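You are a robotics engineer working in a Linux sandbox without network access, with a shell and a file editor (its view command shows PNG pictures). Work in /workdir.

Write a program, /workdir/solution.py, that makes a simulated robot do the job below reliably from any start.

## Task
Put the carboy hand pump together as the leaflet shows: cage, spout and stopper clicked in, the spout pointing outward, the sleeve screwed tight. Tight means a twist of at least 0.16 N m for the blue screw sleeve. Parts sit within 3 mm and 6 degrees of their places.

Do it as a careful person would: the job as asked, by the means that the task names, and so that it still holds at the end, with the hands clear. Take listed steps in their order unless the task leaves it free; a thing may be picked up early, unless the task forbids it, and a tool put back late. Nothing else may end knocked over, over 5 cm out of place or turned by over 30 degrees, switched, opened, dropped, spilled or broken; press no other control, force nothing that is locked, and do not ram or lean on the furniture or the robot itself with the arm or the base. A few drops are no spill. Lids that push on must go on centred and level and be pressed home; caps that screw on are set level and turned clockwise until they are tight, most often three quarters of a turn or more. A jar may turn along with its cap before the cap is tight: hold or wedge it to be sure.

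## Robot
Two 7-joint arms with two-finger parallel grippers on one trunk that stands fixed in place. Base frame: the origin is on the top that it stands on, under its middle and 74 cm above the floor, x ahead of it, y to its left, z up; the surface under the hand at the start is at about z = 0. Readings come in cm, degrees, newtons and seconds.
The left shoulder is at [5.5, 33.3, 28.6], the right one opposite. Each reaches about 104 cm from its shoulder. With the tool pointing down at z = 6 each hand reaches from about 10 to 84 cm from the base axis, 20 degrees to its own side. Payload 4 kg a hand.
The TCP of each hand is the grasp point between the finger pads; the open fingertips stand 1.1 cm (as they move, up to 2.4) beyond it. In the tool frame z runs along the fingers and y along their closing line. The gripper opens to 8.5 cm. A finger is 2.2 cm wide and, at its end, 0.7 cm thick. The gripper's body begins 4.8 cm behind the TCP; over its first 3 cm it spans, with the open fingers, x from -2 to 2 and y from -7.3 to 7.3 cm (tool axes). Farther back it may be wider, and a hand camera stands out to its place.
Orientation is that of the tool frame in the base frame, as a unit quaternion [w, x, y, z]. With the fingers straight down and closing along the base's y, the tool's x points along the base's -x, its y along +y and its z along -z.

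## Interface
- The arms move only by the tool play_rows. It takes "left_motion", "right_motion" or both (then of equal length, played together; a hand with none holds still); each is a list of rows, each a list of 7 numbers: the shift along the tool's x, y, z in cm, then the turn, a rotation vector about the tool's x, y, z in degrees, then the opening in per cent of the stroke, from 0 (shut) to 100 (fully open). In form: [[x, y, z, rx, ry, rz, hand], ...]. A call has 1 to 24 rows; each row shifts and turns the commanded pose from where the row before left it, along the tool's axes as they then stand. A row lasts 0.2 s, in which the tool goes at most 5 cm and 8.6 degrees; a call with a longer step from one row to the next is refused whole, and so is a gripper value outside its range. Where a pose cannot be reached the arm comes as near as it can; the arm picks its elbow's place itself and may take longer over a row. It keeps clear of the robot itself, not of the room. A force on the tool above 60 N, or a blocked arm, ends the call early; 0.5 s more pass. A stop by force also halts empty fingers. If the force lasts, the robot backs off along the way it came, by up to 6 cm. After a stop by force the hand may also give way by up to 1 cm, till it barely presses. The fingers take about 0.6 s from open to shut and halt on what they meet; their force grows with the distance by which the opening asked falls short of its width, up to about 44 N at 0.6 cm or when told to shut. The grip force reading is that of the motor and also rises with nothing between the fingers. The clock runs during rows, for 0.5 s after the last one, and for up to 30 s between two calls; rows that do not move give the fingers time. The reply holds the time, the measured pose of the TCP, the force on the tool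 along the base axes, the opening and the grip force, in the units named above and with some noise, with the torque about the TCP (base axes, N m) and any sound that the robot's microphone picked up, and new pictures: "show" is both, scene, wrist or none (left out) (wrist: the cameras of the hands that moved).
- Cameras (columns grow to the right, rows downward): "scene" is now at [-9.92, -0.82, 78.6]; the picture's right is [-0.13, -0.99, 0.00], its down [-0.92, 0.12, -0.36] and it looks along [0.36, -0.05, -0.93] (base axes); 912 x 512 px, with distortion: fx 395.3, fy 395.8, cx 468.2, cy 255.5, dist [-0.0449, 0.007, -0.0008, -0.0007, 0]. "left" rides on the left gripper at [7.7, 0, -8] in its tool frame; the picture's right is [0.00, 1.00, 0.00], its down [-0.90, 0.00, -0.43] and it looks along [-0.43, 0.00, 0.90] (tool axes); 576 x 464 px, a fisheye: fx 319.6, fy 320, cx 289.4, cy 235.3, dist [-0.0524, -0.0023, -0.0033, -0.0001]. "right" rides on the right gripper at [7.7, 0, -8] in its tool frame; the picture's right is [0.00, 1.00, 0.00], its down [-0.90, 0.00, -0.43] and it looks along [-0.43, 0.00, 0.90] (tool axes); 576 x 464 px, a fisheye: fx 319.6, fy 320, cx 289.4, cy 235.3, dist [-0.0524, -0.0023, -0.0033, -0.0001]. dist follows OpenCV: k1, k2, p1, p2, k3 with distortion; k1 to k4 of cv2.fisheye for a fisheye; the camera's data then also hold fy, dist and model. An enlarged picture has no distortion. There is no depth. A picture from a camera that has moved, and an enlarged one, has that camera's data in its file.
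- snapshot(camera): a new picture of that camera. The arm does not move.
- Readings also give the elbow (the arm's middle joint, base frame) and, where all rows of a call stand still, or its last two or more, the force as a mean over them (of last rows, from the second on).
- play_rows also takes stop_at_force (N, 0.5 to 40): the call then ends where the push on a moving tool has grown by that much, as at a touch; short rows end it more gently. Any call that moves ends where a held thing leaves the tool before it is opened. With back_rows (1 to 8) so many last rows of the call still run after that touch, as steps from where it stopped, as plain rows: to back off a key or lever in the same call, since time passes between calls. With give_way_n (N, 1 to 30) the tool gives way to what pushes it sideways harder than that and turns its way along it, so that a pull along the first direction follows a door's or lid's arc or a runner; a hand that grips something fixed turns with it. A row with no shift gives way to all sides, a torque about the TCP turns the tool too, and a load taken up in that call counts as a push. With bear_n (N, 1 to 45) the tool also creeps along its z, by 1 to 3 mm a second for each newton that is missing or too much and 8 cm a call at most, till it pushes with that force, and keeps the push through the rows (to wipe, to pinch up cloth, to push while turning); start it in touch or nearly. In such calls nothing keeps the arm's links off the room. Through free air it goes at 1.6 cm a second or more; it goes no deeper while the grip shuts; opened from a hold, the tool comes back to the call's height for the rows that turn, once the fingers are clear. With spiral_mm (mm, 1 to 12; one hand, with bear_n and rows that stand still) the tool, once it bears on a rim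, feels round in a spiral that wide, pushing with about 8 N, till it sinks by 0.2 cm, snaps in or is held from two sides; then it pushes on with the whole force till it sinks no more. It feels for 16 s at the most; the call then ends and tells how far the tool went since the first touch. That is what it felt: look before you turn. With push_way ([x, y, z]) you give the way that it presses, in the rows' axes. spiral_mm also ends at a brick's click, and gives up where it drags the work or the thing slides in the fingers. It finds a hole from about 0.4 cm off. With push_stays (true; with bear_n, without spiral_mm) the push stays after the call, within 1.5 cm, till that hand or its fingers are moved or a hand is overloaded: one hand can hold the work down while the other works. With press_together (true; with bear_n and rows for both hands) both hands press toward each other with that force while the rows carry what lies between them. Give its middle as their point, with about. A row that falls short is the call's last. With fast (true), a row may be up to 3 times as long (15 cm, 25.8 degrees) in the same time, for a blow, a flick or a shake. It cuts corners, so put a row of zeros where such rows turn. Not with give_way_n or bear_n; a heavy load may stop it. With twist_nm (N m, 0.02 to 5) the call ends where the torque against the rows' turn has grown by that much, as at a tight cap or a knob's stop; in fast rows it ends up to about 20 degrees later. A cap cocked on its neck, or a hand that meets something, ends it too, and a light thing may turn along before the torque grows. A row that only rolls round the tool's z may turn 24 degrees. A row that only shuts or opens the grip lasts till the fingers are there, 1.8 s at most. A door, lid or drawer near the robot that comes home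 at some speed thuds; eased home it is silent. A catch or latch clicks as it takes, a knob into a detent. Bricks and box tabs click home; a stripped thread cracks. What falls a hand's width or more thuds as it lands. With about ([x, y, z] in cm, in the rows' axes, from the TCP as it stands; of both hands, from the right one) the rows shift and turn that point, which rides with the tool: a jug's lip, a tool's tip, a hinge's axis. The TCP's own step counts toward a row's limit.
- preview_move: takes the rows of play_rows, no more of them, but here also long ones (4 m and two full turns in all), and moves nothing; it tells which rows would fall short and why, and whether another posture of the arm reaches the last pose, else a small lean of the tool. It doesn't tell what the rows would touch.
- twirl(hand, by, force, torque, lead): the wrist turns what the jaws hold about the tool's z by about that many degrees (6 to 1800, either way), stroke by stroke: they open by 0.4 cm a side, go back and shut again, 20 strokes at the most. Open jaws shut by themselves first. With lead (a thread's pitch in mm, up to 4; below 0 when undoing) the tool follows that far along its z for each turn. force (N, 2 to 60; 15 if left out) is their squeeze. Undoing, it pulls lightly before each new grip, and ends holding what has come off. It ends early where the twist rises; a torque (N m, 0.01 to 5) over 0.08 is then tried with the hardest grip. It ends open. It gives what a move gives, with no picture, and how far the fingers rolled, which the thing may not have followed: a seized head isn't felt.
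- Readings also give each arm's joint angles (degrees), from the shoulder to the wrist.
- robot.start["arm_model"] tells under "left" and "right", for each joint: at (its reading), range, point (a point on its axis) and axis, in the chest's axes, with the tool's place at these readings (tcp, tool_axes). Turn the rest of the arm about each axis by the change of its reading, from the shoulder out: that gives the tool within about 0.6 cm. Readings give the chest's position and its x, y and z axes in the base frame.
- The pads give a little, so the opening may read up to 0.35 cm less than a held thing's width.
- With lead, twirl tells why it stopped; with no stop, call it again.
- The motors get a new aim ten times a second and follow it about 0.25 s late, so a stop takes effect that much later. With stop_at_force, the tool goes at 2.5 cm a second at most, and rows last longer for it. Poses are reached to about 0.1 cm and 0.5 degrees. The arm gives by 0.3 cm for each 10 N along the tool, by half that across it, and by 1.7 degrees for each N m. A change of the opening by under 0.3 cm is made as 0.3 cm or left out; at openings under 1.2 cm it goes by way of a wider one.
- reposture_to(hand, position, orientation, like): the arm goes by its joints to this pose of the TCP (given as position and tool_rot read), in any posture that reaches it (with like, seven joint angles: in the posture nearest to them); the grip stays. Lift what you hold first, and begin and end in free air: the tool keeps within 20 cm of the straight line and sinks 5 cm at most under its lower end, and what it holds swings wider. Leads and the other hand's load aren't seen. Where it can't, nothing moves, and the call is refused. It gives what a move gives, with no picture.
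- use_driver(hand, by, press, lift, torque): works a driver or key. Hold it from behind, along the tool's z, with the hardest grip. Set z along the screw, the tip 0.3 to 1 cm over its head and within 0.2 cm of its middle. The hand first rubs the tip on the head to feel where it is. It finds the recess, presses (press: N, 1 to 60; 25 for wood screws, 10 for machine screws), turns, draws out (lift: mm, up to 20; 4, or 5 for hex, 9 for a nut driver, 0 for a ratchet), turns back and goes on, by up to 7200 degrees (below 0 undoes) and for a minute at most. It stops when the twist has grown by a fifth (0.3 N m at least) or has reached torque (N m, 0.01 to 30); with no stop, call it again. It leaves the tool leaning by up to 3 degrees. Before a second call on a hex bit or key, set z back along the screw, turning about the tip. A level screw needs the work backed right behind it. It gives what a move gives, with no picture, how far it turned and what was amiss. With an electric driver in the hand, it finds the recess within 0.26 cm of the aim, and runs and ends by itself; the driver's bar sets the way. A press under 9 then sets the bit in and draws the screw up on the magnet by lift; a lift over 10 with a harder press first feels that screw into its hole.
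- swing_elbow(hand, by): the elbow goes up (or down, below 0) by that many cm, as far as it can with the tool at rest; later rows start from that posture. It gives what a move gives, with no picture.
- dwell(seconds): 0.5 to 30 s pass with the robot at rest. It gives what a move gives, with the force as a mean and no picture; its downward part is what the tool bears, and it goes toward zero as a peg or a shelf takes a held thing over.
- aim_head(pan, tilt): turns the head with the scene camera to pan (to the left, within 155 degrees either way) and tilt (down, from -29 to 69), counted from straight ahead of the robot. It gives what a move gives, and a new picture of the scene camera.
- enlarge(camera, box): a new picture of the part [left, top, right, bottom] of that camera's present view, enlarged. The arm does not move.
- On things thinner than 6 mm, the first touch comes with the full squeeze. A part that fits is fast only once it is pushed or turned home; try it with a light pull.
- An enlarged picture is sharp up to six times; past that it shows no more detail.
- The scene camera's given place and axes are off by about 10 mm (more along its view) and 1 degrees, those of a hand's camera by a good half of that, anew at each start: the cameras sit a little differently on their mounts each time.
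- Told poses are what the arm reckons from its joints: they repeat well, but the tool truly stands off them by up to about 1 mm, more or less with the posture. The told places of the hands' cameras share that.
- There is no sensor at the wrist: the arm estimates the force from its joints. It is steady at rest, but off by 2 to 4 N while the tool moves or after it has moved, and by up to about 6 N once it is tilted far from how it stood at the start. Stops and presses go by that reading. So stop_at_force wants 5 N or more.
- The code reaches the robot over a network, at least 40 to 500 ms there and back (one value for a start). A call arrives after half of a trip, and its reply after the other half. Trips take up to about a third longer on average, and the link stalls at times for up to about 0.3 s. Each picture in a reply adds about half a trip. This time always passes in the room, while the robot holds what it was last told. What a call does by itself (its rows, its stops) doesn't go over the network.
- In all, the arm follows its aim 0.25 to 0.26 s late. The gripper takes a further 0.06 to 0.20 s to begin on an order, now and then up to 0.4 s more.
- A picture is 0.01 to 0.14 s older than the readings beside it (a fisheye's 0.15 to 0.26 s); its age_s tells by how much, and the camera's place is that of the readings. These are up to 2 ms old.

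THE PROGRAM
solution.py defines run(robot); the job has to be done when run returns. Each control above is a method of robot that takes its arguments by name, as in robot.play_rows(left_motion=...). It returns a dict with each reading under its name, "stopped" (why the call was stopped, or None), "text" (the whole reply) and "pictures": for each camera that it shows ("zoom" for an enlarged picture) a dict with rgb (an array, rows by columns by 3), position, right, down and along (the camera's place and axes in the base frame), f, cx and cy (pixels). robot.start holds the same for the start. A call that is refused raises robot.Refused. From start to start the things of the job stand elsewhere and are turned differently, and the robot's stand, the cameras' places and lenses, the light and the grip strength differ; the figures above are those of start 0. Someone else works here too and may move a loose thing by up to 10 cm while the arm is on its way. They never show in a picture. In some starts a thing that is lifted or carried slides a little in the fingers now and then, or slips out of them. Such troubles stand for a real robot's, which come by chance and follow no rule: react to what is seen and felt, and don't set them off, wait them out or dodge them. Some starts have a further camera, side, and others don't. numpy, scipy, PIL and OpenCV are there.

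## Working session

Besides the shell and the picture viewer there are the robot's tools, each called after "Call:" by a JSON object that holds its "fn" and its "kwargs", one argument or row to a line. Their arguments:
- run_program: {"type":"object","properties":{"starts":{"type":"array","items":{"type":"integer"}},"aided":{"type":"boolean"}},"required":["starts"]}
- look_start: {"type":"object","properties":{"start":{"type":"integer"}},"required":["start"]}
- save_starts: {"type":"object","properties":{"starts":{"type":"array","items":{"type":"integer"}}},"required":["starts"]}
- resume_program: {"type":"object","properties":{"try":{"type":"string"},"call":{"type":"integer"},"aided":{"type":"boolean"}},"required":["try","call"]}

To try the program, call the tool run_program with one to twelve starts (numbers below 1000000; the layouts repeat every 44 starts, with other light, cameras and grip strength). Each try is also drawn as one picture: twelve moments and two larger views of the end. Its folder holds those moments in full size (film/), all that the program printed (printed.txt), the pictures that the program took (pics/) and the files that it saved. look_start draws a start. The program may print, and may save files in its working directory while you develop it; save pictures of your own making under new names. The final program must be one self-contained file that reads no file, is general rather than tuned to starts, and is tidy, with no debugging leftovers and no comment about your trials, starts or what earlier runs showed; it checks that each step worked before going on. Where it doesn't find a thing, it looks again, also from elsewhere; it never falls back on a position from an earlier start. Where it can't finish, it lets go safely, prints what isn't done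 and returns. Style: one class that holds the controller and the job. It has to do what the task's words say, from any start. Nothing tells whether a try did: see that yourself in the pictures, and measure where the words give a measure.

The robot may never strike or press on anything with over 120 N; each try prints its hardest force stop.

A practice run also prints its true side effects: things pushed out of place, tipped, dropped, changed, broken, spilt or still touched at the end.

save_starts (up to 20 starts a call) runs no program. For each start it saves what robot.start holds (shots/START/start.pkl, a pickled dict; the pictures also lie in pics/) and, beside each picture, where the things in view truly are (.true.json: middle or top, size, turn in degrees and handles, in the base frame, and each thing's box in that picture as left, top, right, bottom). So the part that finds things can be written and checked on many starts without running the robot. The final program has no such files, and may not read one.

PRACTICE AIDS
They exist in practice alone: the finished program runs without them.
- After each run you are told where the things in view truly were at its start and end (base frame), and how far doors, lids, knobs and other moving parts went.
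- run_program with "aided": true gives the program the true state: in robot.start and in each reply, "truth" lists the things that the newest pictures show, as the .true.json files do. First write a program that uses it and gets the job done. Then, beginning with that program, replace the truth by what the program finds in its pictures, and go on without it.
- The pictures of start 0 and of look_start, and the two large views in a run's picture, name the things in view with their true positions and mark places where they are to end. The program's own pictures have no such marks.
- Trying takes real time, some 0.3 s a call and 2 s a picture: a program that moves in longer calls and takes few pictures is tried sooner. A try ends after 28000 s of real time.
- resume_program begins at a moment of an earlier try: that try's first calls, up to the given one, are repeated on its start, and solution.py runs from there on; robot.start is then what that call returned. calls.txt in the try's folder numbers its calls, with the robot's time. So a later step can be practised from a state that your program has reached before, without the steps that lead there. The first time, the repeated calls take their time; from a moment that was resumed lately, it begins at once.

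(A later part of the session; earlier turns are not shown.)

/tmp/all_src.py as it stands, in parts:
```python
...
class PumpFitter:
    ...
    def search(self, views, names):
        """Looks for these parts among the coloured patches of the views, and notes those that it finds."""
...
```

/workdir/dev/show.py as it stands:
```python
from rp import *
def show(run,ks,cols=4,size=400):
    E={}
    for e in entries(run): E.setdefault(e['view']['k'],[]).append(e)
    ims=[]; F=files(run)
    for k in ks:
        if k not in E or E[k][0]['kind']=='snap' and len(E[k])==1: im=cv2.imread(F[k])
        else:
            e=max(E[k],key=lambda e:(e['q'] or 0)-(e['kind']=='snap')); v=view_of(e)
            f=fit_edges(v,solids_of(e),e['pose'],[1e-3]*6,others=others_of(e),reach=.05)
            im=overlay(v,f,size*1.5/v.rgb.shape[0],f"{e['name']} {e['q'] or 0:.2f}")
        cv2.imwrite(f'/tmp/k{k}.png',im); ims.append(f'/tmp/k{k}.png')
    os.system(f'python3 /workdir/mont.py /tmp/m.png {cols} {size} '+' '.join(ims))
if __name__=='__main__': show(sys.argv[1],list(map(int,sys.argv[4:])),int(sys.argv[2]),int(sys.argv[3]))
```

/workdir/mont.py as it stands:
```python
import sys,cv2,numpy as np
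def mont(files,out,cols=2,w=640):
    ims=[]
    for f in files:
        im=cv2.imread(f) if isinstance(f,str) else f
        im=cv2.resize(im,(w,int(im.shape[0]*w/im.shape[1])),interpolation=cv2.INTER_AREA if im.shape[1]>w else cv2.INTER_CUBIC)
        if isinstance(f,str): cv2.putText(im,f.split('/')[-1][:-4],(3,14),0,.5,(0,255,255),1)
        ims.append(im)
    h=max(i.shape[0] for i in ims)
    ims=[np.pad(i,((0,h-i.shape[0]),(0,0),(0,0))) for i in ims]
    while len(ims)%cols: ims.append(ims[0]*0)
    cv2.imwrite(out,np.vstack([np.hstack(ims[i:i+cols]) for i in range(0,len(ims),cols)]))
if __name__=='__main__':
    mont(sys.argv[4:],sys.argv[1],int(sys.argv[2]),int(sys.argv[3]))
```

Call:
{"fn": "run_program", "kwargs": {
  "starts": [47,51,56,57,58,59,60,61,62,63,64,83],
  "aided": true
}}

```text
start 47: the program ran to its end; ended at 1105 s after 561 calls; force stops 0; side effects: none; picture: runs/036_start47/film.png
truly, at the start (base frame, cm): hand pump body middle [28.1, -8.0, 3.7], turned 171.0 degrees; red mushroom valve middle [27.0, 13.9, 1.4], turned 164.0 degrees; pale blue bellows middle [35.5, 20.6, 2.7], turned -123.0 degrees; white push top middle [25.5, -26.2, 2.3], turned -109.0 degrees; white valve cage middle [21.2, 9.7, 1.7], turned -149.0 degrees; blue screw sleeve middle [35.3, -24.4, 3.1], turned -82.0 degrees; white spout middle [31.2, -33.6, 4.6], turned 8.0 degrees; red vent stopper middle [23.6, -31.8, 1.2], turned 76.0 degrees; hand pump leaflet middle [54.7, -8.5, 13.3], turned -93.0 degrees; valve parts tray middle [30.0, 16.0, 0.7], turned -90.0 degrees; spout parts tray middle [29.3, -29.0, 2.5], turned -82.0 degrees
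truly, at the end (base frame, cm): hand pump body middle [28.7, -7.6, 3.7], turned 69.0 degrees; red mushroom valve middle [28.5, -8.0, 7.1], turned 107.0 degrees; pale blue bellows middle [28.6, -8.0, 8.3], turned -56.0 degrees; white push top middle [28.6, -8.1, 11.7], turned 109.0 degrees; white valve cage middle [28.5, -8.0, 7.3], turned -19.0 degrees; blue screw sleeve middle [28.5, -8.0, 8.7], turned -117.0 degrees; white spout middle [31.5, 0.0, 8.5], turned 69.0 degrees; red vent stopper middle [26.8, -12.6, 5.8], turned -60.0 degrees; spout parts tray middle [29.3, -29.0, 2.5], turned -82.0 degrees; valve parts tray middle [30.0, 16.0, 0.7], turned -90.0 degrees
[93] valve: the fingers missed the valve
[561] The pump is put together.

start 51: the program ran to its end; ended at 1196 s after 618 calls; force stops 0; side effects: none; picture: runs/036_start51/film.png
truly, at the start (base frame, cm): hand pump body middle [46.4, -4.2, 3.7], turned -56.0 degrees; red mushroom valve middle [26.7, -8.3, 1.4], turned 160.0 degrees; pale blue bellows middle [29.0, -2.3, 2.7], turned -5.0 degrees; white push top middle [66.2, -2.7, 2.3], turned -91.0 degrees; white valve cage middle [21.9, 8.1, 1.7], turned -37.0 degrees; blue screw sleeve middle [64.3, 7.6, 3.1], turned 144.0 degrees; white spout middle [73.8, -0.8, 4.6], turned 83.0 degrees; red vent stopper middle [71.4, -7.1, 1.2], turned -77.0 degrees; hand pump leaflet middle [44.9, 23.6, 13.3], turned 0.0 degrees; valve parts tray middle [27.0, -0.6, 0.7], turned -4.0 degrees; spout parts tray middle [68.9, -1.5, 2.5], turned -6.0 degrees
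truly, at the end (base frame, cm): hand pump body middle [46.8, -6.7, 3.7], turned -48.0 degrees; white push top middle [46.5, -6.5, 11.7], turned -115.0 degrees; blue screw sleeve middle [46.6, -6.5, 8.7], turned -74.0 degrees; white spout middle [52.2, -12.9, 8.5], turned -49.0 degrees; red vent stopper middle [43.3, -2.8, 5.8], turned 150.0 degrees; hand pump leaflet middle [44.9, 23.6, 13.3], turned 0.0 degrees
[357] spout: the spout cannot be brought to its seat
[387] spout: the body has moved
[618] The pump is put together.

start 56: the program ran to its end; ended at 1074 s after 514 calls; force stops 0; side effects: none; picture: runs/036_start56/film.png
truly, at the start (base frame, cm): hand pump body middle [25.4, 1.8, 3.7], turned 100.0 degrees; red mushroom valve middle [23.3, 23.1, 1.4], turned 54.0 degrees; pale blue bellows middle [33.8, 29.9, 2.7], turned 12.0 degrees; white push top middle [26.8, -15.6, 2.3], turned -40.0 degrees; white valve cage middle [32.4, 22.7, 1.7], turned 80.0 degrees; blue screw sleeve middle [36.8, -19.0, 3.1], turned -97.0 degrees; white spout middle [30.5, -26.9, 4.6], turned -7.0 degrees; red vent stopper middle [23.2, -24.1, 1.2], turned 160.0 degrees; hand pump leaflet middle [54.7, 3.6, 13.3], turned -90.0 degrees; valve parts tray middle [26.6, 25.5, 0.7], turned -107.0 degrees; spout parts tray middle [29.9, -22.0, 2.5], turned -97.0 degrees
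truly, at the end (base frame, cm): hand pump body middle [27.0, 1.1, 3.7], turned -75.0 degrees; red mushroom valve middle [26.9, 1.5, 7.1], turned -127.0 degrees; pale blue bellows middle [26.9, 1.5, 8.3], turned -33.0 degrees; white push top middle [26.9, 1.5, 11.7], turned 20.0 degrees; white valve cage middle [26.9, 1.5, 7.3], turned 50.0 degrees; blue screw sleeve middle [26.9, 1.5, 8.7], turned -7.0 degrees; white spout middle [29.1, -6.8, 8.5], turned -75.0 degrees; red vent stopper middle [25.6, 6.2, 5.8], turned 49.0 degrees; valve parts tray middle [26.6, 25.5, 0.7], turned -107.0 degrees; spout parts tray middle [29.9, -22.0, 2.5], turned -97.0 degrees
[514] The pump is put together.

start 57: the program ran to its end; ended at 1170 s after 567 calls; force stops 0; side effects: none; picture: runs/036_start57/film.png
truly, at the start (base frame, cm): hand pump body middle [27.9, -7.2, 3.7], turned 157.0 degrees; red mushroom valve middle [29.8, 21.3, 1.4], turned 78.0 degrees; pale blue bellows middle [38.7, 10.3, 2.7], turned 162.0 degrees; white push top middle [22.3, -25.8, 2.3], turned -81.0 degrees; white valve cage middle [21.1, 19.0, 1.7], turned 101.0 degrees; blue screw sleeve middle [34.2, -28.2, 3.1], turned -108.0 degrees; white spout middle [26.6, -34.8, 4.6], turned -18.0 degrees; red vent stopper middle [29.8, -23.4, 1.2], turned -54.0 degrees; hand pump leaflet middle [53.9, -8.5, 13.3], turned -90.0 degrees; spout parts tray middle [26.9, -29.8, 2.5], turned -108.0 degrees; valve parts tray middle [30.0, 16.0, 0.7], turned -90.0 degrees
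truly, at the end (base frame, cm): hand pump body middle [28.3, 1.5, 3.7], turned 79.0 degrees; red mushroom valve middle [28.2, 1.2, 7.1], turned 68.0 degrees; pale blue bellows middle [28.2, 1.1, 8.3], turned -163.0 degrees; white push top middle [28.2, 1.2, 11.7], turned -168.0 degrees; white valve cage middle [28.2, 1.1, 7.3], turned 106.0 degrees; blue screw sleeve middle [28.2, 1.1, 8.7], turned 141.0 degrees; white spout middle [29.8, 9.6, 8.5], turned 80.0 degrees; red vent stopper middle [27.3, -3.7, 5.8], turned -53.0 degrees; spout parts tray middle [26.9, -29.8, 2.5], turned -108.0 degrees; valve parts tray middle [30.0, 16.0, 0.7], turned -90.0 degrees; hand pump leaflet middle [53.9, -8.5, 13.3], turned -90.0 degrees
[567] The pump is put together.

start 58: the program ran to its end; ended at 1028 s after 514 calls; force stops 0; side effects: none; picture: runs/036_start58/film.png
truly, at the start (base frame, cm): hand pump body middle [24.6, -9.3, 3.7], turned 149.0 degrees; red mushroom valve middle [28.9, 22.8, 1.4], turned -21.0 degrees; pale blue bellows middle [29.2, 12.0, 2.7], turned 139.0 degrees; white push top middle [22.6, -25.9, 2.3], turned -90.0 degrees; white valve cage middle [36.2, 19.7, 1.7], turned -167.0 degrees; blue screw sleeve middle [33.2, -24.3, 3.1], turned -25.0 degrees; white spout middle [30.4, -34.7, 4.6], turned 0.0 degrees; red vent stopper middle [21.2, -34.7, 1.6], turned -90.0 degrees; hand pump leaflet middle [53.9, -4.9, 13.3], turned -91.0 degrees; valve parts tray middle [30.1, 16.6, 0.7], turned -92.0 degrees; spout parts tray middle [29.1, -29.9, 2.5], turned -90.0 degrees
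truly, at the end (base frame, cm): hand pump body middle [25.1, -9.8, 3.7], turned -58.0 degrees; pale blue bellows middle [24.9, -9.5, 8.3], turned 157.0 degrees; white push top middle [24.9, -9.4, 11.7], turned 17.0 degrees; blue screw sleeve middle [24.9, -9.5, 8.7], turned 112.0 degrees; white spout middle [29.5, -16.7, 8.5], turned -57.0 degrees; red vent stopper middle [22.3, -5.3, 5.8], turned -30.0 degrees; spout parts tray middle [29.2, -29.9, 2.5], turned -90.0 degrees; valve parts tray middle [30.1, 16.6, 0.7], turned -92.0 degrees
[167] bellows: the bellows has moved
[514] The pump is put together.

start 59: the program ran to its end; ended at 1228 s after 577 calls; force stops 0; side effects: none; picture: runs/036_start59/film.png
truly, at the start (base frame, cm): hand pump body middle [25.3, -14.6, 3.7], turned 40.0 degrees; red mushroom valve middle [21.3, 12.3, 1.4], turned 174.0 degrees; pale blue bellows middle [36.4, 14.8, 2.7], turned 77.0 degrees; white push top middle [21.2, -31.4, 2.3], turned -96.0 degrees; white valve cage middle [34.9, 8.7, 1.7], turned -166.0 degrees; blue screw sleeve middle [30.8, -31.0, 3.1], turned -177.0 degrees; white spout middle [27.9, -41.0, 4.6], turned -6.0 degrees; red vent stopper middle [21.5, -37.3, 1.2], turned 33.0 degrees; hand pump leaflet middle [55.3, -10.9, 13.3], turned -86.0 degrees; spout parts tray middle [27.2, -36.0, 2.5], turned -96.0 degrees; valve parts tray middle [29.1, 12.2, 0.7], turned -102.0 degrees
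truly, at the end (base frame, cm): hand pump body middle [25.3, -18.2, 3.7], turned 120.0 degrees; white push top middle [25.5, -18.4, 11.7], turned 23.0 degrees; blue screw sleeve middle [25.5, -18.5, 8.7], turned -32.0 degrees; white spout middle [21.2, -11.1, 8.5], turned 120.0 degrees; red vent stopper middle [28.0, -22.7, 5.8], turned -41.0 degrees; spout parts tray middle [27.2, -36.0, 2.5], turned -96.0 degrees; valve parts tray middle [29.1, 12.2, 0.7], turned -102.0 degrees; hand pump leaflet middle [55.3, -10.9, 13.3], turned -86.0 degrees
[416] stopper: the stopper is not where it was
[577] The pump is put together.

start 60: the program ran to its end; ended at 1119 s after 510 calls; force stops 0; side effects: none; picture: runs/036_start60/film.png
truly, at the start (base frame, cm): hand pump body middle [28.2, 2.2, 3.7], turned -153.0 degrees; red mushroom valve middle [21.4, 29.5, 1.4], turned 128.0 degrees; pale blue bellows middle [33.4, 25.3, 2.7], turned -126.0 degrees; white push top middle [21.6, -17.8, 2.3], turned 77.0 degrees; white valve cage middle [21.1, 22.9, 1.7], turned -57.0 degrees; blue screw sleeve middle [34.2, -18.1, 3.1], turned -49.0 degrees; white spout middle [31.2, -24.8, 4.6], turned 0.0 degrees; red vent stopper middle [26.9, -17.0, 1.2], turned -100.0 degrees; hand pump leaflet middle [55.0, 5.4, 13.3], turned -87.0 degrees; valve parts tray middle [30.1, 24.7, 0.7], turned -92.0 degrees; spout parts tray middle [30.0, -20.0, 2.5], turned -90.0 degrees
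truly, at the end (base frame, cm): hand pump body middle [28.4, 1.8, 3.7], turned -83.0 degrees; red mushroom valve middle [28.3, 2.2, 7.1], turned 162.0 degrees; pale blue bellows middle [28.3, 2.2, 8.3], turned -120.0 degrees; white push top middle [28.3, 2.2, 11.7], turned -47.0 degrees; white valve cage middle [28.3, 2.2, 7.3], turned 9.0 degrees; blue screw sleeve middle [28.3, 2.2, 8.7], turned 123.0 degrees; white spout middle [29.3, -6.3, 8.5], turned -83.0 degrees; red vent stopper middle [27.8, 7.0, 5.8], turned 79.0 degrees; valve parts tray middle [30.1, 24.7, 0.7], turned -92.0 degrees; spout parts tray middle [30.0, -20.0, 2.5], turned -90.0 degrees
truly, parts that move: brown mailer left inner wall turns from 90 (shut) to 0 (open) degrees: 0 at the start, 0 to 0 on the way, 0 at the end
[165] bellows: the bellows has moved
[510] The pump is put together.

start 61: the program ran to its end; ended at 1027 s after 514 calls; force stops 0; side effects: none; picture: runs/036_start61/film.png
truly, at the start (base frame, cm): hand pump body middle [25.7, -7.7, 3.7], turned -86.0 degrees; red mushroom valve middle [22.9, 17.7, 1.4], turned 167.0 degrees; pale blue bellows middle [28.9, 20.0, 2.7], turned 106.0 degrees; white push top middle [27.3, -24.3, 2.3], turned 67.0 degrees; white valve cage middle [21.8, 10.8, 1.7], turned -148.0 degrees; blue screw sleeve middle [35.3, -24.0, 3.1], turned -90.0 degrees; white spout middle [30.1, -32.6, 4.6], turned 0.0 degrees; red vent stopper middle [21.7, -24.6, 1.2], turned -67.0 degrees; hand pump leaflet middle [55.0, -3.0, 13.3], turned -92.0 degrees; valve parts tray middle [23.5, 14.2, 0.7], turned -84.0 degrees; spout parts tray middle [28.9, -27.8, 2.5], turned -90.0 degrees
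truly, at the end (base frame, cm): hand pump body middle [25.3, -6.0, 3.7], turned 77.0 degrees; red mushroom valve middle [25.2, -6.4, 7.1], turned 37.0 degrees; pale blue bellows middle [25.2, -6.3, 8.3], turned -30.0 degrees; white push top middle [25.2, -6.4, 11.7], turned -68.0 degrees; white valve cage middle [25.2, -6.4, 7.3], turned -146.0 degrees; blue screw sleeve middle [25.2, -6.4, 8.7], turned -106.0 degrees; white spout middle [27.2, 2.0, 8.5], turned 76.0 degrees; red vent stopper middle [24.1, -11.1, 5.8], turned -49.0 degrees; spout parts tray middle [28.9, -27.8, 2.5], turned -90.0 degrees; valve parts tray middle [23.5, 14.2, 0.7], turned -84.0 degrees
[514] The pump is put together.

start 62: the program ran to its end; ended at 1088 s after 543 calls; force stops 0; side effects: none; picture: runs/036_start62/film.png
truly, at the start (base frame, cm): hand pump body middle [26.8, 3.8, 3.7], turned -116.0 degrees; red mushroom valve middle [32.4, 29.7, 1.4], turned -25.0 degrees; pale blue bellows middle [32.9, 21.0, 2.7], turned -142.0 degrees; white push top middle [21.7, -18.4, 2.3], turned 89.0 degrees; white valve cage middle [24.1, 16.4, 1.7], turned 5.0 degrees; blue screw sleeve middle [33.0, -15.4, 3.1], turned 144.0 degrees; white spout middle [31.2, -25.0, 4.6], turned 3.0 degrees; red vent stopper middle [22.9, -23.6, 1.2], turned 69.0 degrees; hand pump leaflet middle [54.7, 0.8, 13.3], turned -88.0 degrees; spout parts tray middle [29.8, -20.3, 2.5], turned -87.0 degrees; valve parts tray middle [28.8, 24.7, 0.7], turned -77.0 degrees
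truly, at the end (base frame, cm): hand pump body middle [26.4, 4.1, 3.7], turned -85.0 degrees; red mushroom valve middle [26.4, 4.4, 7.1], turned -49.0 degrees; pale blue bellows middle [26.3, 4.4, 8.3], turned 56.0 degrees; white push top middle [26.4, 4.4, 11.7], turned -71.0 degrees; white valve cage middle [26.3, 4.4, 7.3], turned -6.0 degrees; blue screw sleeve middle [26.3, 4.4, 8.7], turned 164.0 degrees; white spout middle [27.1, -4.1, 8.5], turned -85.0 degrees; red vent stopper middle [25.9, 9.3, 5.8], turned 47.0 degrees; valve parts tray middle [28.8, 24.7, 0.7], turned -77.0 degrees; spout parts tray middle [29.8, -20.3, 2.5], turned -87.0 degrees
[543] The pump is put together.

start 63: the program ran to its end; ended at 1049 s after 499 calls; force stops 0; side effects: none; picture: runs/036_start63/film.png
truly, at the start (base frame, cm): hand pump body middle [28.7, 6.8, 3.7], turned -56.0 degrees; red mushroom valve middle [31.2, 29.9, 1.4], turned -27.0 degrees; pale blue bellows middle [36.7, 19.6, 2.7], turned -84.0 degrees; white push top middle [26.4, -20.6, 2.3], turned -108.0 degrees; white valve cage middle [25.6, 31.9, 1.7], turned 140.0 degrees; blue screw sleeve middle [35.6, -16.6, 3.1], turned -83.0 degrees; white spout middle [31.4, -25.8, 4.6], turned 7.0 degrees; red vent stopper middle [22.3, -27.0, 1.6], turned -83.0 degrees; hand pump leaflet middle [55.3, 2.4, 13.3], turned -90.0 degrees; spout parts tray middle [29.6, -21.2, 2.5], turned -83.0 degrees; valve parts tray middle [30.0, 26.0, 0.7], turned -90.0 degrees
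truly, at the end (base frame, cm): hand pump body middle [29.4, 7.3, 3.7], turned -144.0 degrees; red mushroom valve middle [29.7, 7.5, 7.1], turned -168.0 degrees; pale blue bellows middle [29.7, 7.5, 8.3], turned -78.0 degrees; white push top middle [29.7, 7.4, 11.7], turned -58.0 degrees; white valve cage middle [29.7, 7.5, 7.3], turned 56.0 degrees; blue screw sleeve middle [29.7, 7.5, 8.7], turned -33.0 degrees; white spout middle [22.8, 2.4, 8.5], turned -144.0 degrees; red vent stopper middle [33.7, 10.4, 5.8], turned -108.0 degrees; valve parts tray middle [30.0, 26.0, 0.7], turned -90.0 degrees; spout parts tray middle [29.6, -21.2, 2.5], turned -83.0 degrees
[499] The pump is put together.

start 64: the program ran to its end; ended at 1129 s after 585 calls; force stops 0; side effects: none; picture: runs/036_start64/film.png
truly, at the start (base frame, cm): hand pump body middle [23.7, 4.0, 3.7], turned 57.0 degrees; red mushroom valve middle [27.2, 20.5, 1.4], turned 30.0 degrees; pale blue bellows middle [29.4, 28.1, 2.7], turned -77.0 degrees; white push top middle [23.3, -19.1, 2.3], turned -158.0 degrees; white valve cage middle [22.9, 31.6, 1.7], turned -162.0 degrees; blue screw sleeve middle [33.3, -20.0, 3.1], turned 39.0 degrees; white spout middle [31.7, -26.3, 4.6], turned -1.0 degrees; red vent stopper middle [22.5, -26.2, 1.6], turned -91.0 degrees; valve parts tray middle [27.9, 26.1, 0.7], turned -83.0 degrees; hand pump leaflet middle [54.9, -1.2, 13.3], turned -91.0 degrees; spout parts tray middle [30.6, -21.5, 2.5], turned -91.0 degrees
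truly, at the end (base frame, cm): hand pump body middle [25.0, 3.4, 3.7], turned 21.0 degrees; red mushroom valve middle [24.6, 3.3, 7.1], turned -33.0 degrees; pale blue bellows middle [24.7, 3.4, 8.3], turned -114.0 degrees; white push top middle [24.6, 3.3, 11.7], turned 120.0 degrees; white valve cage middle [24.6, 3.3, 7.3], turned 178.0 degrees; blue screw sleeve middle [24.6, 3.3, 8.7], turned 151.0 degrees; white spout middle [32.6, 6.4, 8.5], turned 21.0 degrees; red vent stopper middle [20.0, 1.5, 5.8], turned 96.0 degrees; valve parts tray middle [27.9, 26.1, 0.7], turned -83.0 degrees; spout parts tray middle [30.6, -21.5, 2.5], turned -91.0 degrees
[101] valve: the valve is not where it was
[585] The pump is put together.

start 83: the program ran to its end; ended at 1017 s after 537 calls; force stops 0; side effects: none; picture: runs/036_start83/film.png
truly, at the start (base frame, cm): hand pump body middle [48.7, 8.1, 3.7], turned 180.0 degrees; red mushroom valve middle [64.4, 11.8, 1.4], turned 32.0 degrees; pale blue bellows middle [71.3, 7.8, 2.7], turned 120.0 degrees; white push top middle [28.2, 12.0, 2.3], turned 172.0 degrees; white valve cage middle [67.9, 0.2, 1.7], turned -140.0 degrees; blue screw sleeve middle [26.5, 1.6, 3.1], turned -23.0 degrees; white spout middle [18.5, 5.5, 4.6], turned -98.0 degrees; red vent stopper middle [23.5, 13.6, 1.2], turned -142.0 degrees; hand pump leaflet middle [54.9, -20.1, 13.3], turned -176.0 degrees; spout parts tray middle [23.4, 6.1, 2.5], turned 172.0 degrees; valve parts tray middle [70.9, 10.7, 0.7], turned -157.0 degrees
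truly, at the end (base frame, cm): hand pump body middle [49.3, 8.1, 3.7], turned -119.0 degrees; white push top middle [49.5, 8.4, 11.7], turned 6.0 degrees; blue screw sleeve middle [49.5, 8.4, 8.7], turned 39.0 degrees; white spout middle [45.3, 0.9, 8.5], turned -119.0 degrees; red vent stopper middle [51.8, 12.7, 5.8], turned 87.0 degrees; hand pump leaflet middle [54.9, -20.1, 13.3], turned -176.0 degrees; spout parts tray middle [23.4, 6.1, 2.5], turned 172.0 degrees
[361] spout: the spout is not where it was
[537] The pump is put together.
```

```bash
cd /workdir; W=190 ./lg 036_start51 335 420 "route" | head -40; echo ....;  W=190 ./lg 036_start59 400 440 "route" | head -14; echo ....;  W=190 ./lg 036_start64 60 125 "route|body" | head -20; echo ....;  W=190 ./lg 036_start83 340 390 "route" | head -20
```

```text
[337] see#94 r body 1 [46.62 -6.32 0.05] yaw 2 lean 0 q 0.60 share 0.70 sc 40.0 err [0.03 -0.05 0.05 5.54]
[337] see#94 r body 24 [46.61 -6.32 0.01] yaw -4 lean 0 q 0.72 share 0.75 sc 55.7 err [0.02 -0.05 0.01 0.03]
[338] SEAT#95 sleeve [0.09 0. 0.15 -0.27 -0.45 0.] q 0.75 share 0.83 ('true', ([0.02, -0.03, 8.7]), 0, 'yaw', -26.0, 'bodytilt', 0)
[338] STEP spout
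[338] PLAN spout 58 ('right', 'cost 3.6 pitch 15', ([-0.14, 0. , 6.85]), None, 1) 0.2s
[338] PICK spout right open 2.5 pitch 15 lean 15
[349] see#96 r spout 1 [73.6 -3.99 0.56] yaw 84 lean 0 q 0.85 share 0.64 sc 10.3 err [0.18 -0.07 0.06 0.79]
[357] see#97 r body 1 [46.68 -6.44 0.] yaw -3 lean 0 q 0.68 share 0.25 sc 3.1 err [0.09 -0.17 0. 1.05]
[357] see#97 r body 24 [46.65 -6.39 0.] yaw 179 lean 0 q 0.70 share 0.24 sc 3.7 err [0.07 -0.12 0. -176.52]
[357] PRINT spout: the spout cannot be brought to its seat
[357] SETBACK
[364] SIDE#98 False [-0.11 -0.09 0.04 -0.22 0.58 2.12] q 0.94 err [-0.07 -0.05 0.1 0.99] prior err [0.04 0.03 0.06 -1.13]
[372] glide right STOP off [0.03 0.02 0.5] F [-1.8 -1.6 0.7] w 1.21
[373] play_rows {'bear_n': 9, 'spiral_mm': 5} ['stopped in row 2 (right hand): it sank and bears again, or is held from two sides; the commanded pose is now t']
[373] bear right 9 {'spiral_mm': 5} moved [-0.16 0.02 -1.71] F [-0.9 -0.6 0.4] other [2.3 0.1 -0.2]
[376] see#99 r spout 1 [73.49 -3.89 0.58] yaw 85 lean 0 q 0.87 share 0.70 sc 10.9 err [-0.03 0.05 0.08 0.07]
[376] see#99 r spout 93 [73.49 -3.91 0.54] yaw 85 lean 0 q 0.89 share 0.47 sc 11.3 err [-0.04 0.03 0.04 0.07]
[376] PUT [73.6 -3.99 0.56] 0
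[377] STEP spout
[382] see#100 r spout 1 [73.52 -3.93 0.58] yaw 85 lean 0 q 0.73 share 0.55 sc 13.8 err [-0. 0.01 0.08 0.19]
[382] see#100 r spout 93 [73.54 -3.89 0.52] yaw 85 lean 0 q 0.74 share 0.46 sc 14.3 err [0.02 0.04 0.02 0.15]
[382] PLAN spout 62 ('right', 'cost 5.4 pitch 15', ([-0.14, 0. , 6.85]), ([0., -0., 75.]), 4) 2.1s
[387] unseen#101 body
[387] see#101 r body 24 [46.57 -6.3 0.04] yaw -4 lean 0 q 0.66 share 0.76 sc 48.5 err [-0.02 -0.03 0.04 -0.15]
[387] PRINT spout: the body has moved
[387] SETBACK
[393] STEP spout
[399] leaflet (([44.5, 13.5]), 90) trays [(([27. , -0.5]), 86), (([68.5, -2.]), 84)] [([44.9, 23.6], 0.0), ([27.0, -0.6], -4.0), ([68.9, -1.5], -6.0)]
[400] see#104 r body 24 [46.7 -6.28 0.] yaw -4 lean 0 q 0.79 share 0.82 sc 56.2 err [0.11 -0.01 0. -0.07]
[419] see#123 l spout 93 [73.34 -4.22 0.5] yaw 86 lean 0 q 0.91 share 0.57 sc 19.1 err [-0.19 -0.29 -0. 1.25]
....
[400] SEAT#99 spout [0.02 0.03 -0.07 0.24 -1.16 0.23] q 0.89 share 0.90 ('true', ([8.63, 0.08, 8.5]), 0, 'yaw', 1.0, 'bodytilt', 0)
[400] STEP stopper
[410] see#100 r stopper 1 [22.55 -37.01 1.18] yaw -147 lean 90 q 0.87 share 0.69 sc 6.0 err [0.12 -0.05 -0.02] tilt 90/90
[410] see#100 r stopper 26 [22.56 -37.01 1.19] yaw -146 lean 90 q 0.86 share 0.66 sc 5.9 err [0.12 -0.06 -0.01] tilt 90/90
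[410] unseen#100 stopper
[410] PLAN stopper 0 None 0.0s
[410] PLAN stopper 0 None 0.0s
[410] PLAN stopper 0 None 0.0s
[410] PLAN stopper 0 None 0.0s
[410] PICK stopper right open 2.9 pitch 120 lean 30
[415] unseen#101 stopper
[415] unseen#101 stopper
[416] PRINT stopper: the stopper is not where it was
[416] SETBACK
....
[61] leaflet (([45.5, -2.]), 2) trays [(([30.5, -21.5]), 0), (([28., 26.]), 8)] [([27.9, 26.1], -83.0), ([54.9, -1.2], -91.0), ([30.6, -21.5], -91.0)]
[62] see#17 r sleeve 26 [33.24 -19.93 0.44] yaw -0 lean 0 q 0.84 share 0.94 sc 38.9 err [-0.06 0.07 -0.01] tilt 0/0
[63] see#18 l sleeve 26 [33.17 -20.05 0.46] yaw -0 lean 0 q 0.90 share 0.92 sc 38.4 err [-0.13 -0.05 0.01] tilt 0/0
[64] see#19 l bellows 25 [29.43 28.18 0.34] yaw -0 lean 0 q 0.72 share 0.92 sc 14.8 err [0.03 0.08 -0.06] tilt 0/0
[67] see#22 r cage 26 [3.29 -29.23 1.5] yaw 145 lean 90 q 0.51 share 0.57 sc 0.3 err [-19.08 -62.01 -0.2] tilt 90/0
[68] see#23 r spout 72 [28.53 -26.24 0.5] yaw -0 lean 0 q 0.91 share 0.85 sc 18.1 err [-0.02 0.01 -0. 0.57]
[69] see#24 r spout 72 [28.53 -26.24 0.5] yaw -0 lean 0 q 0.91 share 0.86 sc 18.2 err [-0.02 0.01 -0. 0.57]
[70] see#25 r spout 72 [28.54 -26.23 0.5] yaw -0 lean 0 q 0.90 share 0.86 sc 17.9 err [-0.01 0.02 -0. 0.56]
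[71] see#26 r spout 72 [28.54 -26.23 0.5] yaw -0 lean 0 q 0.90 share 0.88 sc 17.6 err [-0.01 0.02 -0. 0.57]
[72] see#27 r spout 72 [28.54 -26.22 0.5] yaw -0 lean 0 q 0.90 share 0.88 sc 18.1 err [-0.01 0.02 -0. 0.6]
[73] see#28 r top 50 [23.22 -19.06 0.44] yaw 0 lean 0 q 0.98 share 0.92 sc 27.1 err [-0.08 0.04 -0.01] tilt 0/0
[74] see#29 l cage 26 [22.93 31.73 0.4] yaw -0 lean 0 q 0.91 share 0.56 sc 14.1 err [0.03 0.13 0.] tilt 0/0
[79] see#34 l spout 72 [28.43 -26.47 0.49] yaw 0 lean 0 q 0.85 share 0.62 sc 18.3 err [-0.12 -0.23 -0.01 1.27]
[80] see#35 l spout 72 [28.43 -26.48 0.49] yaw 0 lean 0 q 0.85 share 0.63 sc 18.3 err [-0.12 -0.24 -0.01 1.35]
[82] see#37 l spout 72 [28.43 -26.48 0.49] yaw 0 lean 0 q 0.85 share 0.63 sc 18.2 err [-0.12 -0.24 -0.01 1.37]
[85] see#40 l spout 72 [28.43 -26.48 0.49] yaw 0 lean 0 q 0.85 share 0.63 sc 18.5 err [-0.12 -0.23 -0.01 1.28]
[90] see#45 r stopper 26 [22.5 -26.23 0.39] yaw 0 lean 0 q 0.80 share 0.74 sc 3.4 err [0. -0.03 -0.21] tilt 0/0
[91] see#46 l valve 50 [27.21 20.51 0.41] yaw -0 lean 0 q 0.88 share 0.81 sc 10.9 err [0.01 0.01 0.01] tilt 0/0
[92] see#47 l stopper 26 [73.2 -63.53 0.79] yaw 11 lean 90 q 0.60 share 0.39 sc 1.7 err [49.72 -37.54 -0.81] tilt 90/0
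[92] STEP valve
....
[343] WIND True [(3, -0.1, 0.21, -0.15), (8, 0.1, 0.15, -0.25), (8, 0.2, 0.28, -0.33), (8, 1.9, 0.51, -0.42), (3, 3.3, 0.63, -0.37), (3, 5.1, 0.66, -0.15)]
[344] glide right off [0.47 -0.41 -0.08] F [1.1 0.5 -2.1] w 7.64
[348] see#94 r body 1 [49.41 8.45 -0.01] yaw -120 lean 0 q 0.79 share 0.71 sc 60.2 err [0.01 -0. -0.01 0.17]
[349] SEAT#95 sleeve [0.06 0. 0.1 -0.06 0.1 0.] q 0.74 share 0.78 ('true', ([0.06, 0.02, 8.7]), 0, 'yaw', 158.0, 'bodytilt', 0)
[349] STEP spout
[349] PLAN spout 54 ('right', 'cost 0.6 pitch 0', ([-0. , 0. , 6.8]), None, 1) 0.1s
[349] PICK spout right open 2.5 pitch 0 lean 0
[358] unseen#96 spout
[361] PRINT spout: the spout is not where it was
[361] SETBACK
[367] STEP spout
[376] leaflet (([54. , -10.5]), -86) trays [(([23.5, 6.]), 82), (([71. , 11.5]), 112)] [([54.9, -20.1], -176.0), ([23.4, 6.1], 172.0), ([70.9, 10.7], -157.0)]
[377] see#102 l spout 93 [18.92 9.07 0.66] yaw -98 lean 6 q 0.93 share 0.69 sc 14.6 err [-0.02 0.45 0.16 0.42]
[378] see#103 l spout 93 [18.92 9.07 0.66] yaw -98 lean 6 q 0.94 share 0.65 sc 14.9 err [-0.02 0.45 0.16 0.42]
```

```bash
cd /workdir; W=190 ./lg 036_start83 0 440 "route" | grep -E "spout|SIDE" | head -30; echo ....;  W=190 ./lg 036_start59 416 460 "route" | head -8; echo ....;  W=190 ./lg 036_start64 92 135 "route|body" | head -12; cd dev; python3 show.py 036_start59 3 450 100 101 102; cp /tmp/m.png /tmp/a.png; python3 show.py 036_start83 3 450 96 98 103; cp /tmp/m.png /tmp/b.png;  python3 show.py 036_start51 3 450 97 98 101; python3 -c "
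import cv2,numpy as np
cv2.imwrite('/tmp/m.png',np.vstack([cv2.imread(f'/tmp/{x}.png') for x in 'abm']))"
```

```text
[68] see#20 l spout 72 [18.02 2.42 0.5] yaw 82 lean 0 q 0.85 share 0.40 sc 14.1 err [-0.92 -6.2 0. -179.75]
[349] STEP spout
[349] PLAN spout 54 ('right', 'cost 0.6 pitch 0', ([-0. , 0. , 6.8]), None, 1) 0.1s
[349] PICK spout right open 2.5 pitch 0 lean 0
[358] unseen#96 spout
[361] PRINT spout: the spout is not where it was
[367] STEP spout
[377] see#102 l spout 93 [18.92 9.07 0.66] yaw -98 lean 6 q 0.93 share 0.69 sc 14.6 err [-0.02 0.45 0.16 0.42]
[378] see#103 l spout 93 [18.92 9.07 0.66] yaw -98 lean 6 q 0.94 share 0.65 sc 14.9 err [-0.02 0.45 0.16 0.42]
[396] see#115 l spout 1 [18.92 8.71 0.6] yaw -97 lean 1 q 0.89 share 0.43 sc 19.2 err [-0.02 0.09 0.1 0.72]
[396] PLAN spout 62 ('right', 'cost 0.7 pitch 0', ([-0. , 0. , 6.8]), None, 1) 0.1s
[396] PICK spout right open 2.5 pitch 0 lean 1
[405] see#116 r spout 1 [18.81 8.76 0.61] yaw -98 lean 1 q 0.88 share 0.76 sc 18.1 err [-0.13 0.14 0.11 0.37]
[418] SIDE#118 False [0.05 0.04 0.07 0.25 0.53 0.84] q 0.82 err [0.06 -0.06 0.03 -1.08] prior err [0.06 0. -0.04 -1.92]
....
[416] PRINT stopper: the stopper is not where it was
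[416] SETBACK
[422] STEP stopper
[431] leaflet (([45.5, -11.]), 4) trays [(([29., 12.]), 168), (([27.5, -36.]), 174)] [([55.3, -10.9], -86.0), ([27.2, -36.0], -96.0), ([29.1, 12.2], -102.0)]
[432] see#105 r stopper 26 [28.63 -38.29 1.17] yaw 180 lean 90 q 0.85 share 0.67 sc 5.2 err [0.23 0.01 -0.02] tilt 90/90
[440] see#107 r stopper 1 [28.38 -38.35 1.06] yaw -179 lean 90 q 0.86 share 0.59 sc 5.2 err [-0.02 -0.06 -0.14] tilt 90/90
[440] see#107 r stopper 26 [28.39 -38.35 1.08] yaw -179 lean 90 q 0.86 share 0.59 sc 5.1 err [-0.01 -0.06 -0.12] tilt 90/90
[440] see#107 r stopper 1 [27.64 -38.32 0.09] yaw 3 lean 14 q 0.75 share 0.44 sc 4.7 err [0. -0.06 -0.14] tilt 14/90
....
[92] see#47 l stopper 26 [73.2 -63.53 0.79] yaw 11 lean 90 q 0.60 share 0.39 sc 1.7 err [49.72 -37.54 -0.81] tilt 90/0
[92] STEP valve
[92] PLAN valve 34 ('left', 'cost 0.9 pitch 15', ([-0.14, 0. , 3.85]), None, None) 0.4s
[92] PICK valve left open 2.5 pitch 15 lean 15
[99] unseen#48 valve
[101] PRINT valve: the valve is not where it was
[101] SETBACK
[107] STEP valve
[114] leaflet (([45.5, -1.]), 0) trays [(([30.5, -21.5]), 0), (([28., 26.]), 8)] [([27.9, 26.1], -83.0), ([54.9, -1.2], -91.0), ([30.6, -21.5], -91.0)]
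[115] see#53 l valve 50 [24.98 29.32 2.45] yaw -0 lean 180 q 0.85 share 0.77 sc 6.2 err [-0.02 0.02 0.05] tilt 180/180
[116] see#54 l valve 50 [71. -63.02 0.67] yaw 40 lean 51 q 0.51 share 0.20 sc 1.6 err [46.73 -92.07 -0.1] tilt 51/180
[123] see#55 l valve 1 [25.06 29.32 2.44] yaw -0 lean 180 q 0.93 share 0.88 sc 9.7 err [0.06 0.02 0.04] tilt 180/180
```

View /tmp/m.png

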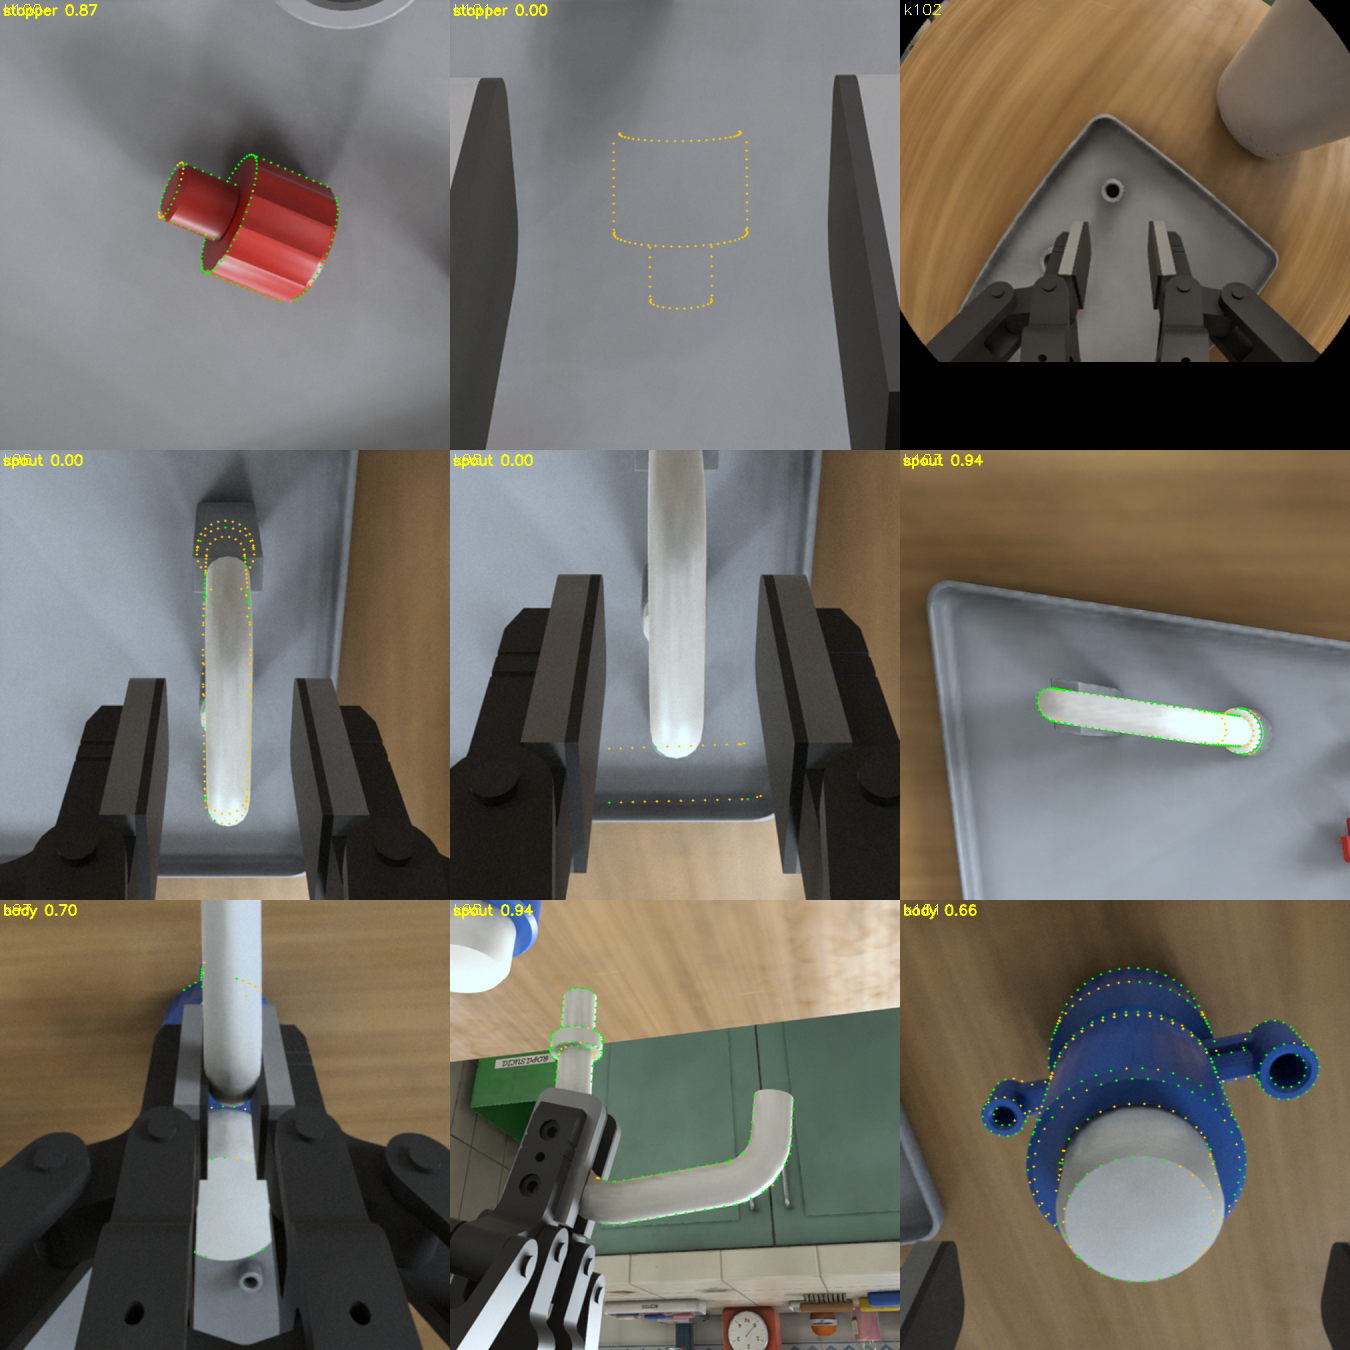

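```bash
cd /workdir; cat runs/03[0-6]*/log.txt | grep -E "see#.* body (24|1) " | python3 -c "
import sys,re
import numpy as np
R=[]
for l in sys.stdin:
    sc=float(re.search(r' sc (-?[\d.]+)',l)[1]); R.append((sc,l.strip()))
R.sort(); print(len(R),np.percentile([r[0] for r in R],[1,2,5,10,50]))
for r in R[:14]: print(r[1][:170])
print('bad ones')
for sc,l in R:
    m=re.search(r'err \[(.*)\]',l)
    if m and ' body 24 ' in l:
        e=np.array(m[1].split(),float)
        if abs(e[3])>4: print(l[:170])
"
```

```text
4424 [31.846 34.946 39.    43.5   61.3  ]
[375] see#106 r body 24 [46.24 -5.28 -0.04] yaw 3 lean 0 q 0.73 share 0.21 sc 1.9 err [-0.05  0.02 -0.04  3.  ]
[365] see#104 r body 24 [46.28 -5.15 -0.01] yaw -0 lean 0 q 0.64 share 0.25 sc 2.1 err [-0.    0.15 -0.01 -0.15]
[450] see#135 r body 1 [46.54 -6.27 -0.02] yaw -6 lean 0 q 0.80 share 0.24 sc 2.4 err [-0.04  0.   -0.02 -1.95]
[357] see#97 r body 1 [46.68 -6.44  0.  ] yaw -3 lean 0 q 0.68 share 0.25 sc 3.1 err [ 0.09 -0.17  0.    1.05]
[450] see#115 r body 1 [45.93 -6.15 -0.02] yaw 3 lean 0 q 0.83 share 0.26 sc 3.5 err [-0.16  0.07 -0.02 -0.07]
[357] see#97 r body 24 [46.65 -6.39  0.  ] yaw 179 lean 0 q 0.70 share 0.24 sc 3.7 err [   0.07   -0.12    0.   -176.52]
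[648] see#215 r body 1 [27.17  2.64 -0.01] yaw -148 lean 0 q 0.85 share 0.27 sc 5.3 err [ 0.02  0.01 -0.01 -1.85]
[353] see#87 r body 24 [26.35 -9.52 -0.04] yaw -114 lean 0 q 0.66 share 0.37 sc 10.8 err [ 0.01 -0.01 -0.04 -4.4 ]
[353] see#87 r body 1 [26.35 -9.52 -0.04] yaw -114 lean 0 q 0.66 share 0.39 sc 11.0 err [ 0.01 -0.01 -0.04 -4.41]
[139] see#54 l body 24 [32.7   2.18  0.  ] yaw -180 lean 0 q 0.52 share 0.42 sc 11.7 err [ 0.41  2.14  0.   22.28]
[241] see#96 r body 1 [28.24  6.77 -0.  ] yaw 61 lean 0 q 0.84 share 0.15 sc 13.7
[717] see#196 r body 1 [29.15  1.96  0.04] yaw -134 lean 0 q 0.81 share 0.07 sc 14.3 err [ 0.07 -0.04  0.04 -0.29]
[462] see#117 r body 1 [46.12 -6.88  0.08] yaw -5 lean 0 q 0.85 share 0.14 sc 19.9 err [-0.06 -0.12  0.08  0.51]
[470] see#138 r body 1 [46.6  -6.35  0.02] yaw -4 lean 0 q 0.76 share 0.35 sc 20.0 err [ 0.01 -0.08  0.02  0.13]
bad ones
[357] see#97 r body 24 [46.65 -6.39  0.  ] yaw 179 lean 0 q 0.70 share 0.24 sc 3.7 err [   0.07   -0.12    0.   -176.52]
[353] see#87 r body 24 [26.35 -9.52 -0.04] yaw -114 lean 0 q 0.66 share 0.37 sc 10.8 err [ 0.01 -0.01 -0.04 -4.4 ]
[139] see#54 l body 24 [32.7   2.18  0.  ] yaw -180 lean 0 q 0.52 share 0.42 sc 11.7 err [ 0.41  2.14  0.   22.28]
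[547] see#134 r body 24 [24.57  3.32 -0.02] yaw 11 lean 0 q 0.70 share 0.49 sc 21.8 err [ 0.06  0.07 -0.02 -9.8 ]
[569] see#138 r body 24 [24.6   3.36 -0.  ] yaw 26 lean 0 q 0.60 share 0.54 sc 22.1 err [-0.01  0.1  -0.    4.89]
[582] see#156 r body 24 [46.62 -6.45 -0.  ] yaw 155 lean 0 q 0.59 share 0.74 sc 24.1 err [   0.09   -0.06   -0.   -156.33]
[509] see#123 r body 24 [52.11 -5.4   0.  ] yaw 135 lean 0 q 0.66 share 0.75 sc 25.1 err [  -0.03   -0.01    0.   -175.37]
[498] see#121 r body 24 [29.66  7.16  0.01] yaw 91 lean 0 q 0.61 share 0.68 sc 29.1 err [ -0.21   0.05   0.01 177.33]
[542] see#127 l body 24 [ 24.78 -16.25   0.01] yaw -105 lean 0 q 0.68 share 0.77 sc 30.6 err [   0.01   -0.05    0.01 -176.59]
[692] see#201 r body 24 [51.99 -4.78  0.01] yaw 135 lean 0 q 0.63 share 0.74 sc 32.7 err [   0.06    0.01    0.01 -176.45]
[765] see#173 r body 24 [30.16  2.89  0.  ] yaw 86 lean 0 q 0.64 share 0.71 sc 33.2 err [  0.14  -0.02   0.   165.18]
[330] see#130 l body 24 [27.32  2.17  0.03] yaw -122 lean 0 q 0.72 share 0.86 sc 35.0 err [ 0.2  -0.1   0.03 18.48]
[451] see#112 r body 24 [29.78  7.14  0.05] yaw 92 lean 0 q 0.58 share 0.39 sc 36.4 err [ -0.09  -0.07   0.05 177.52]
[791] see#201 r body 24 [30.79  0.27  0.01] yaw 103 lean 0 q 0.66 share 0.67 sc 36.5 err [ 0.12 -0.02  0.01 17.35]
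[239] see#77 r body 24 [28.68  2.04  0.01] yaw 27 lean 0 q 0.60 share 0.58 sc 41.0 err [  -0.09   -0.04    0.01 -179.09]
[696] see#223 r body 24 [27.13  2.53  0.01] yaw 77 lean 0 q 0.58 share 0.50 sc 41.7 err [ 0.09  0.14  0.01 -4.71]
[259] see#76 r body 24 [28.65 -7.98 -0.02] yaw 167 lean 0 q 0.60 share 0.74 sc 43.3 err [ 0.04 -0.02 -0.02 -4.08]
[749] see#234 r body 24 [27.18  2.57  0.01] yaw 77 lean 0 q 0.61 share 0.75 sc 43.9 err [ 0.14  0.18  0.01 -4.81]
[687] see#222 r body 24 [27.12  2.5   0.01] yaw -148 lean 0 q 0.54 share 0.56 sc 44.7 err [-0.11 -0.04  0.01 -4.1 ]
[494] see#147 r body 24 [27.54 -7.67  0.01] yaw 125 lean 0 q 0.62 share 0.57 sc 44.8 err [ -0.01  -0.1    0.01 179.18]
[438] see#110 r body 24 [24.52 -9.07  0.01] yaw 131 lean 0 q 0.61 share 0.61 sc 46.4 err [  -0.03   -0.01    0.01 -174.69]
[666] see#182 r body 24 [22.62 -1.72 -0.  ] yaw 15 lean 0 q 0.58 share 0.49 sc 46.4 err [  0.02  -0.06  -0.   175.98]
[577] see#165 r body 24 [26.31 -2.79  0.01] yaw -93 lean 0 q 0.56 share 0.58 sc 47.1 err [ 0.04 -0.01  0.01 -7.67]
[404] see#94 r body 24 [25.74 -9.45  0.04] yaw -104 lean 0 q 0.63 share 0.37 sc 48.0 err [  0.01  -0.05   0.04 176.18]
[246] see#78 r body 24 [20.54 -2.56 -0.05] yaw -47 lean 0 q 0.66 share 0.72 sc 55.2 err [-0.01 -0.09 -0.05  5.16]
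```

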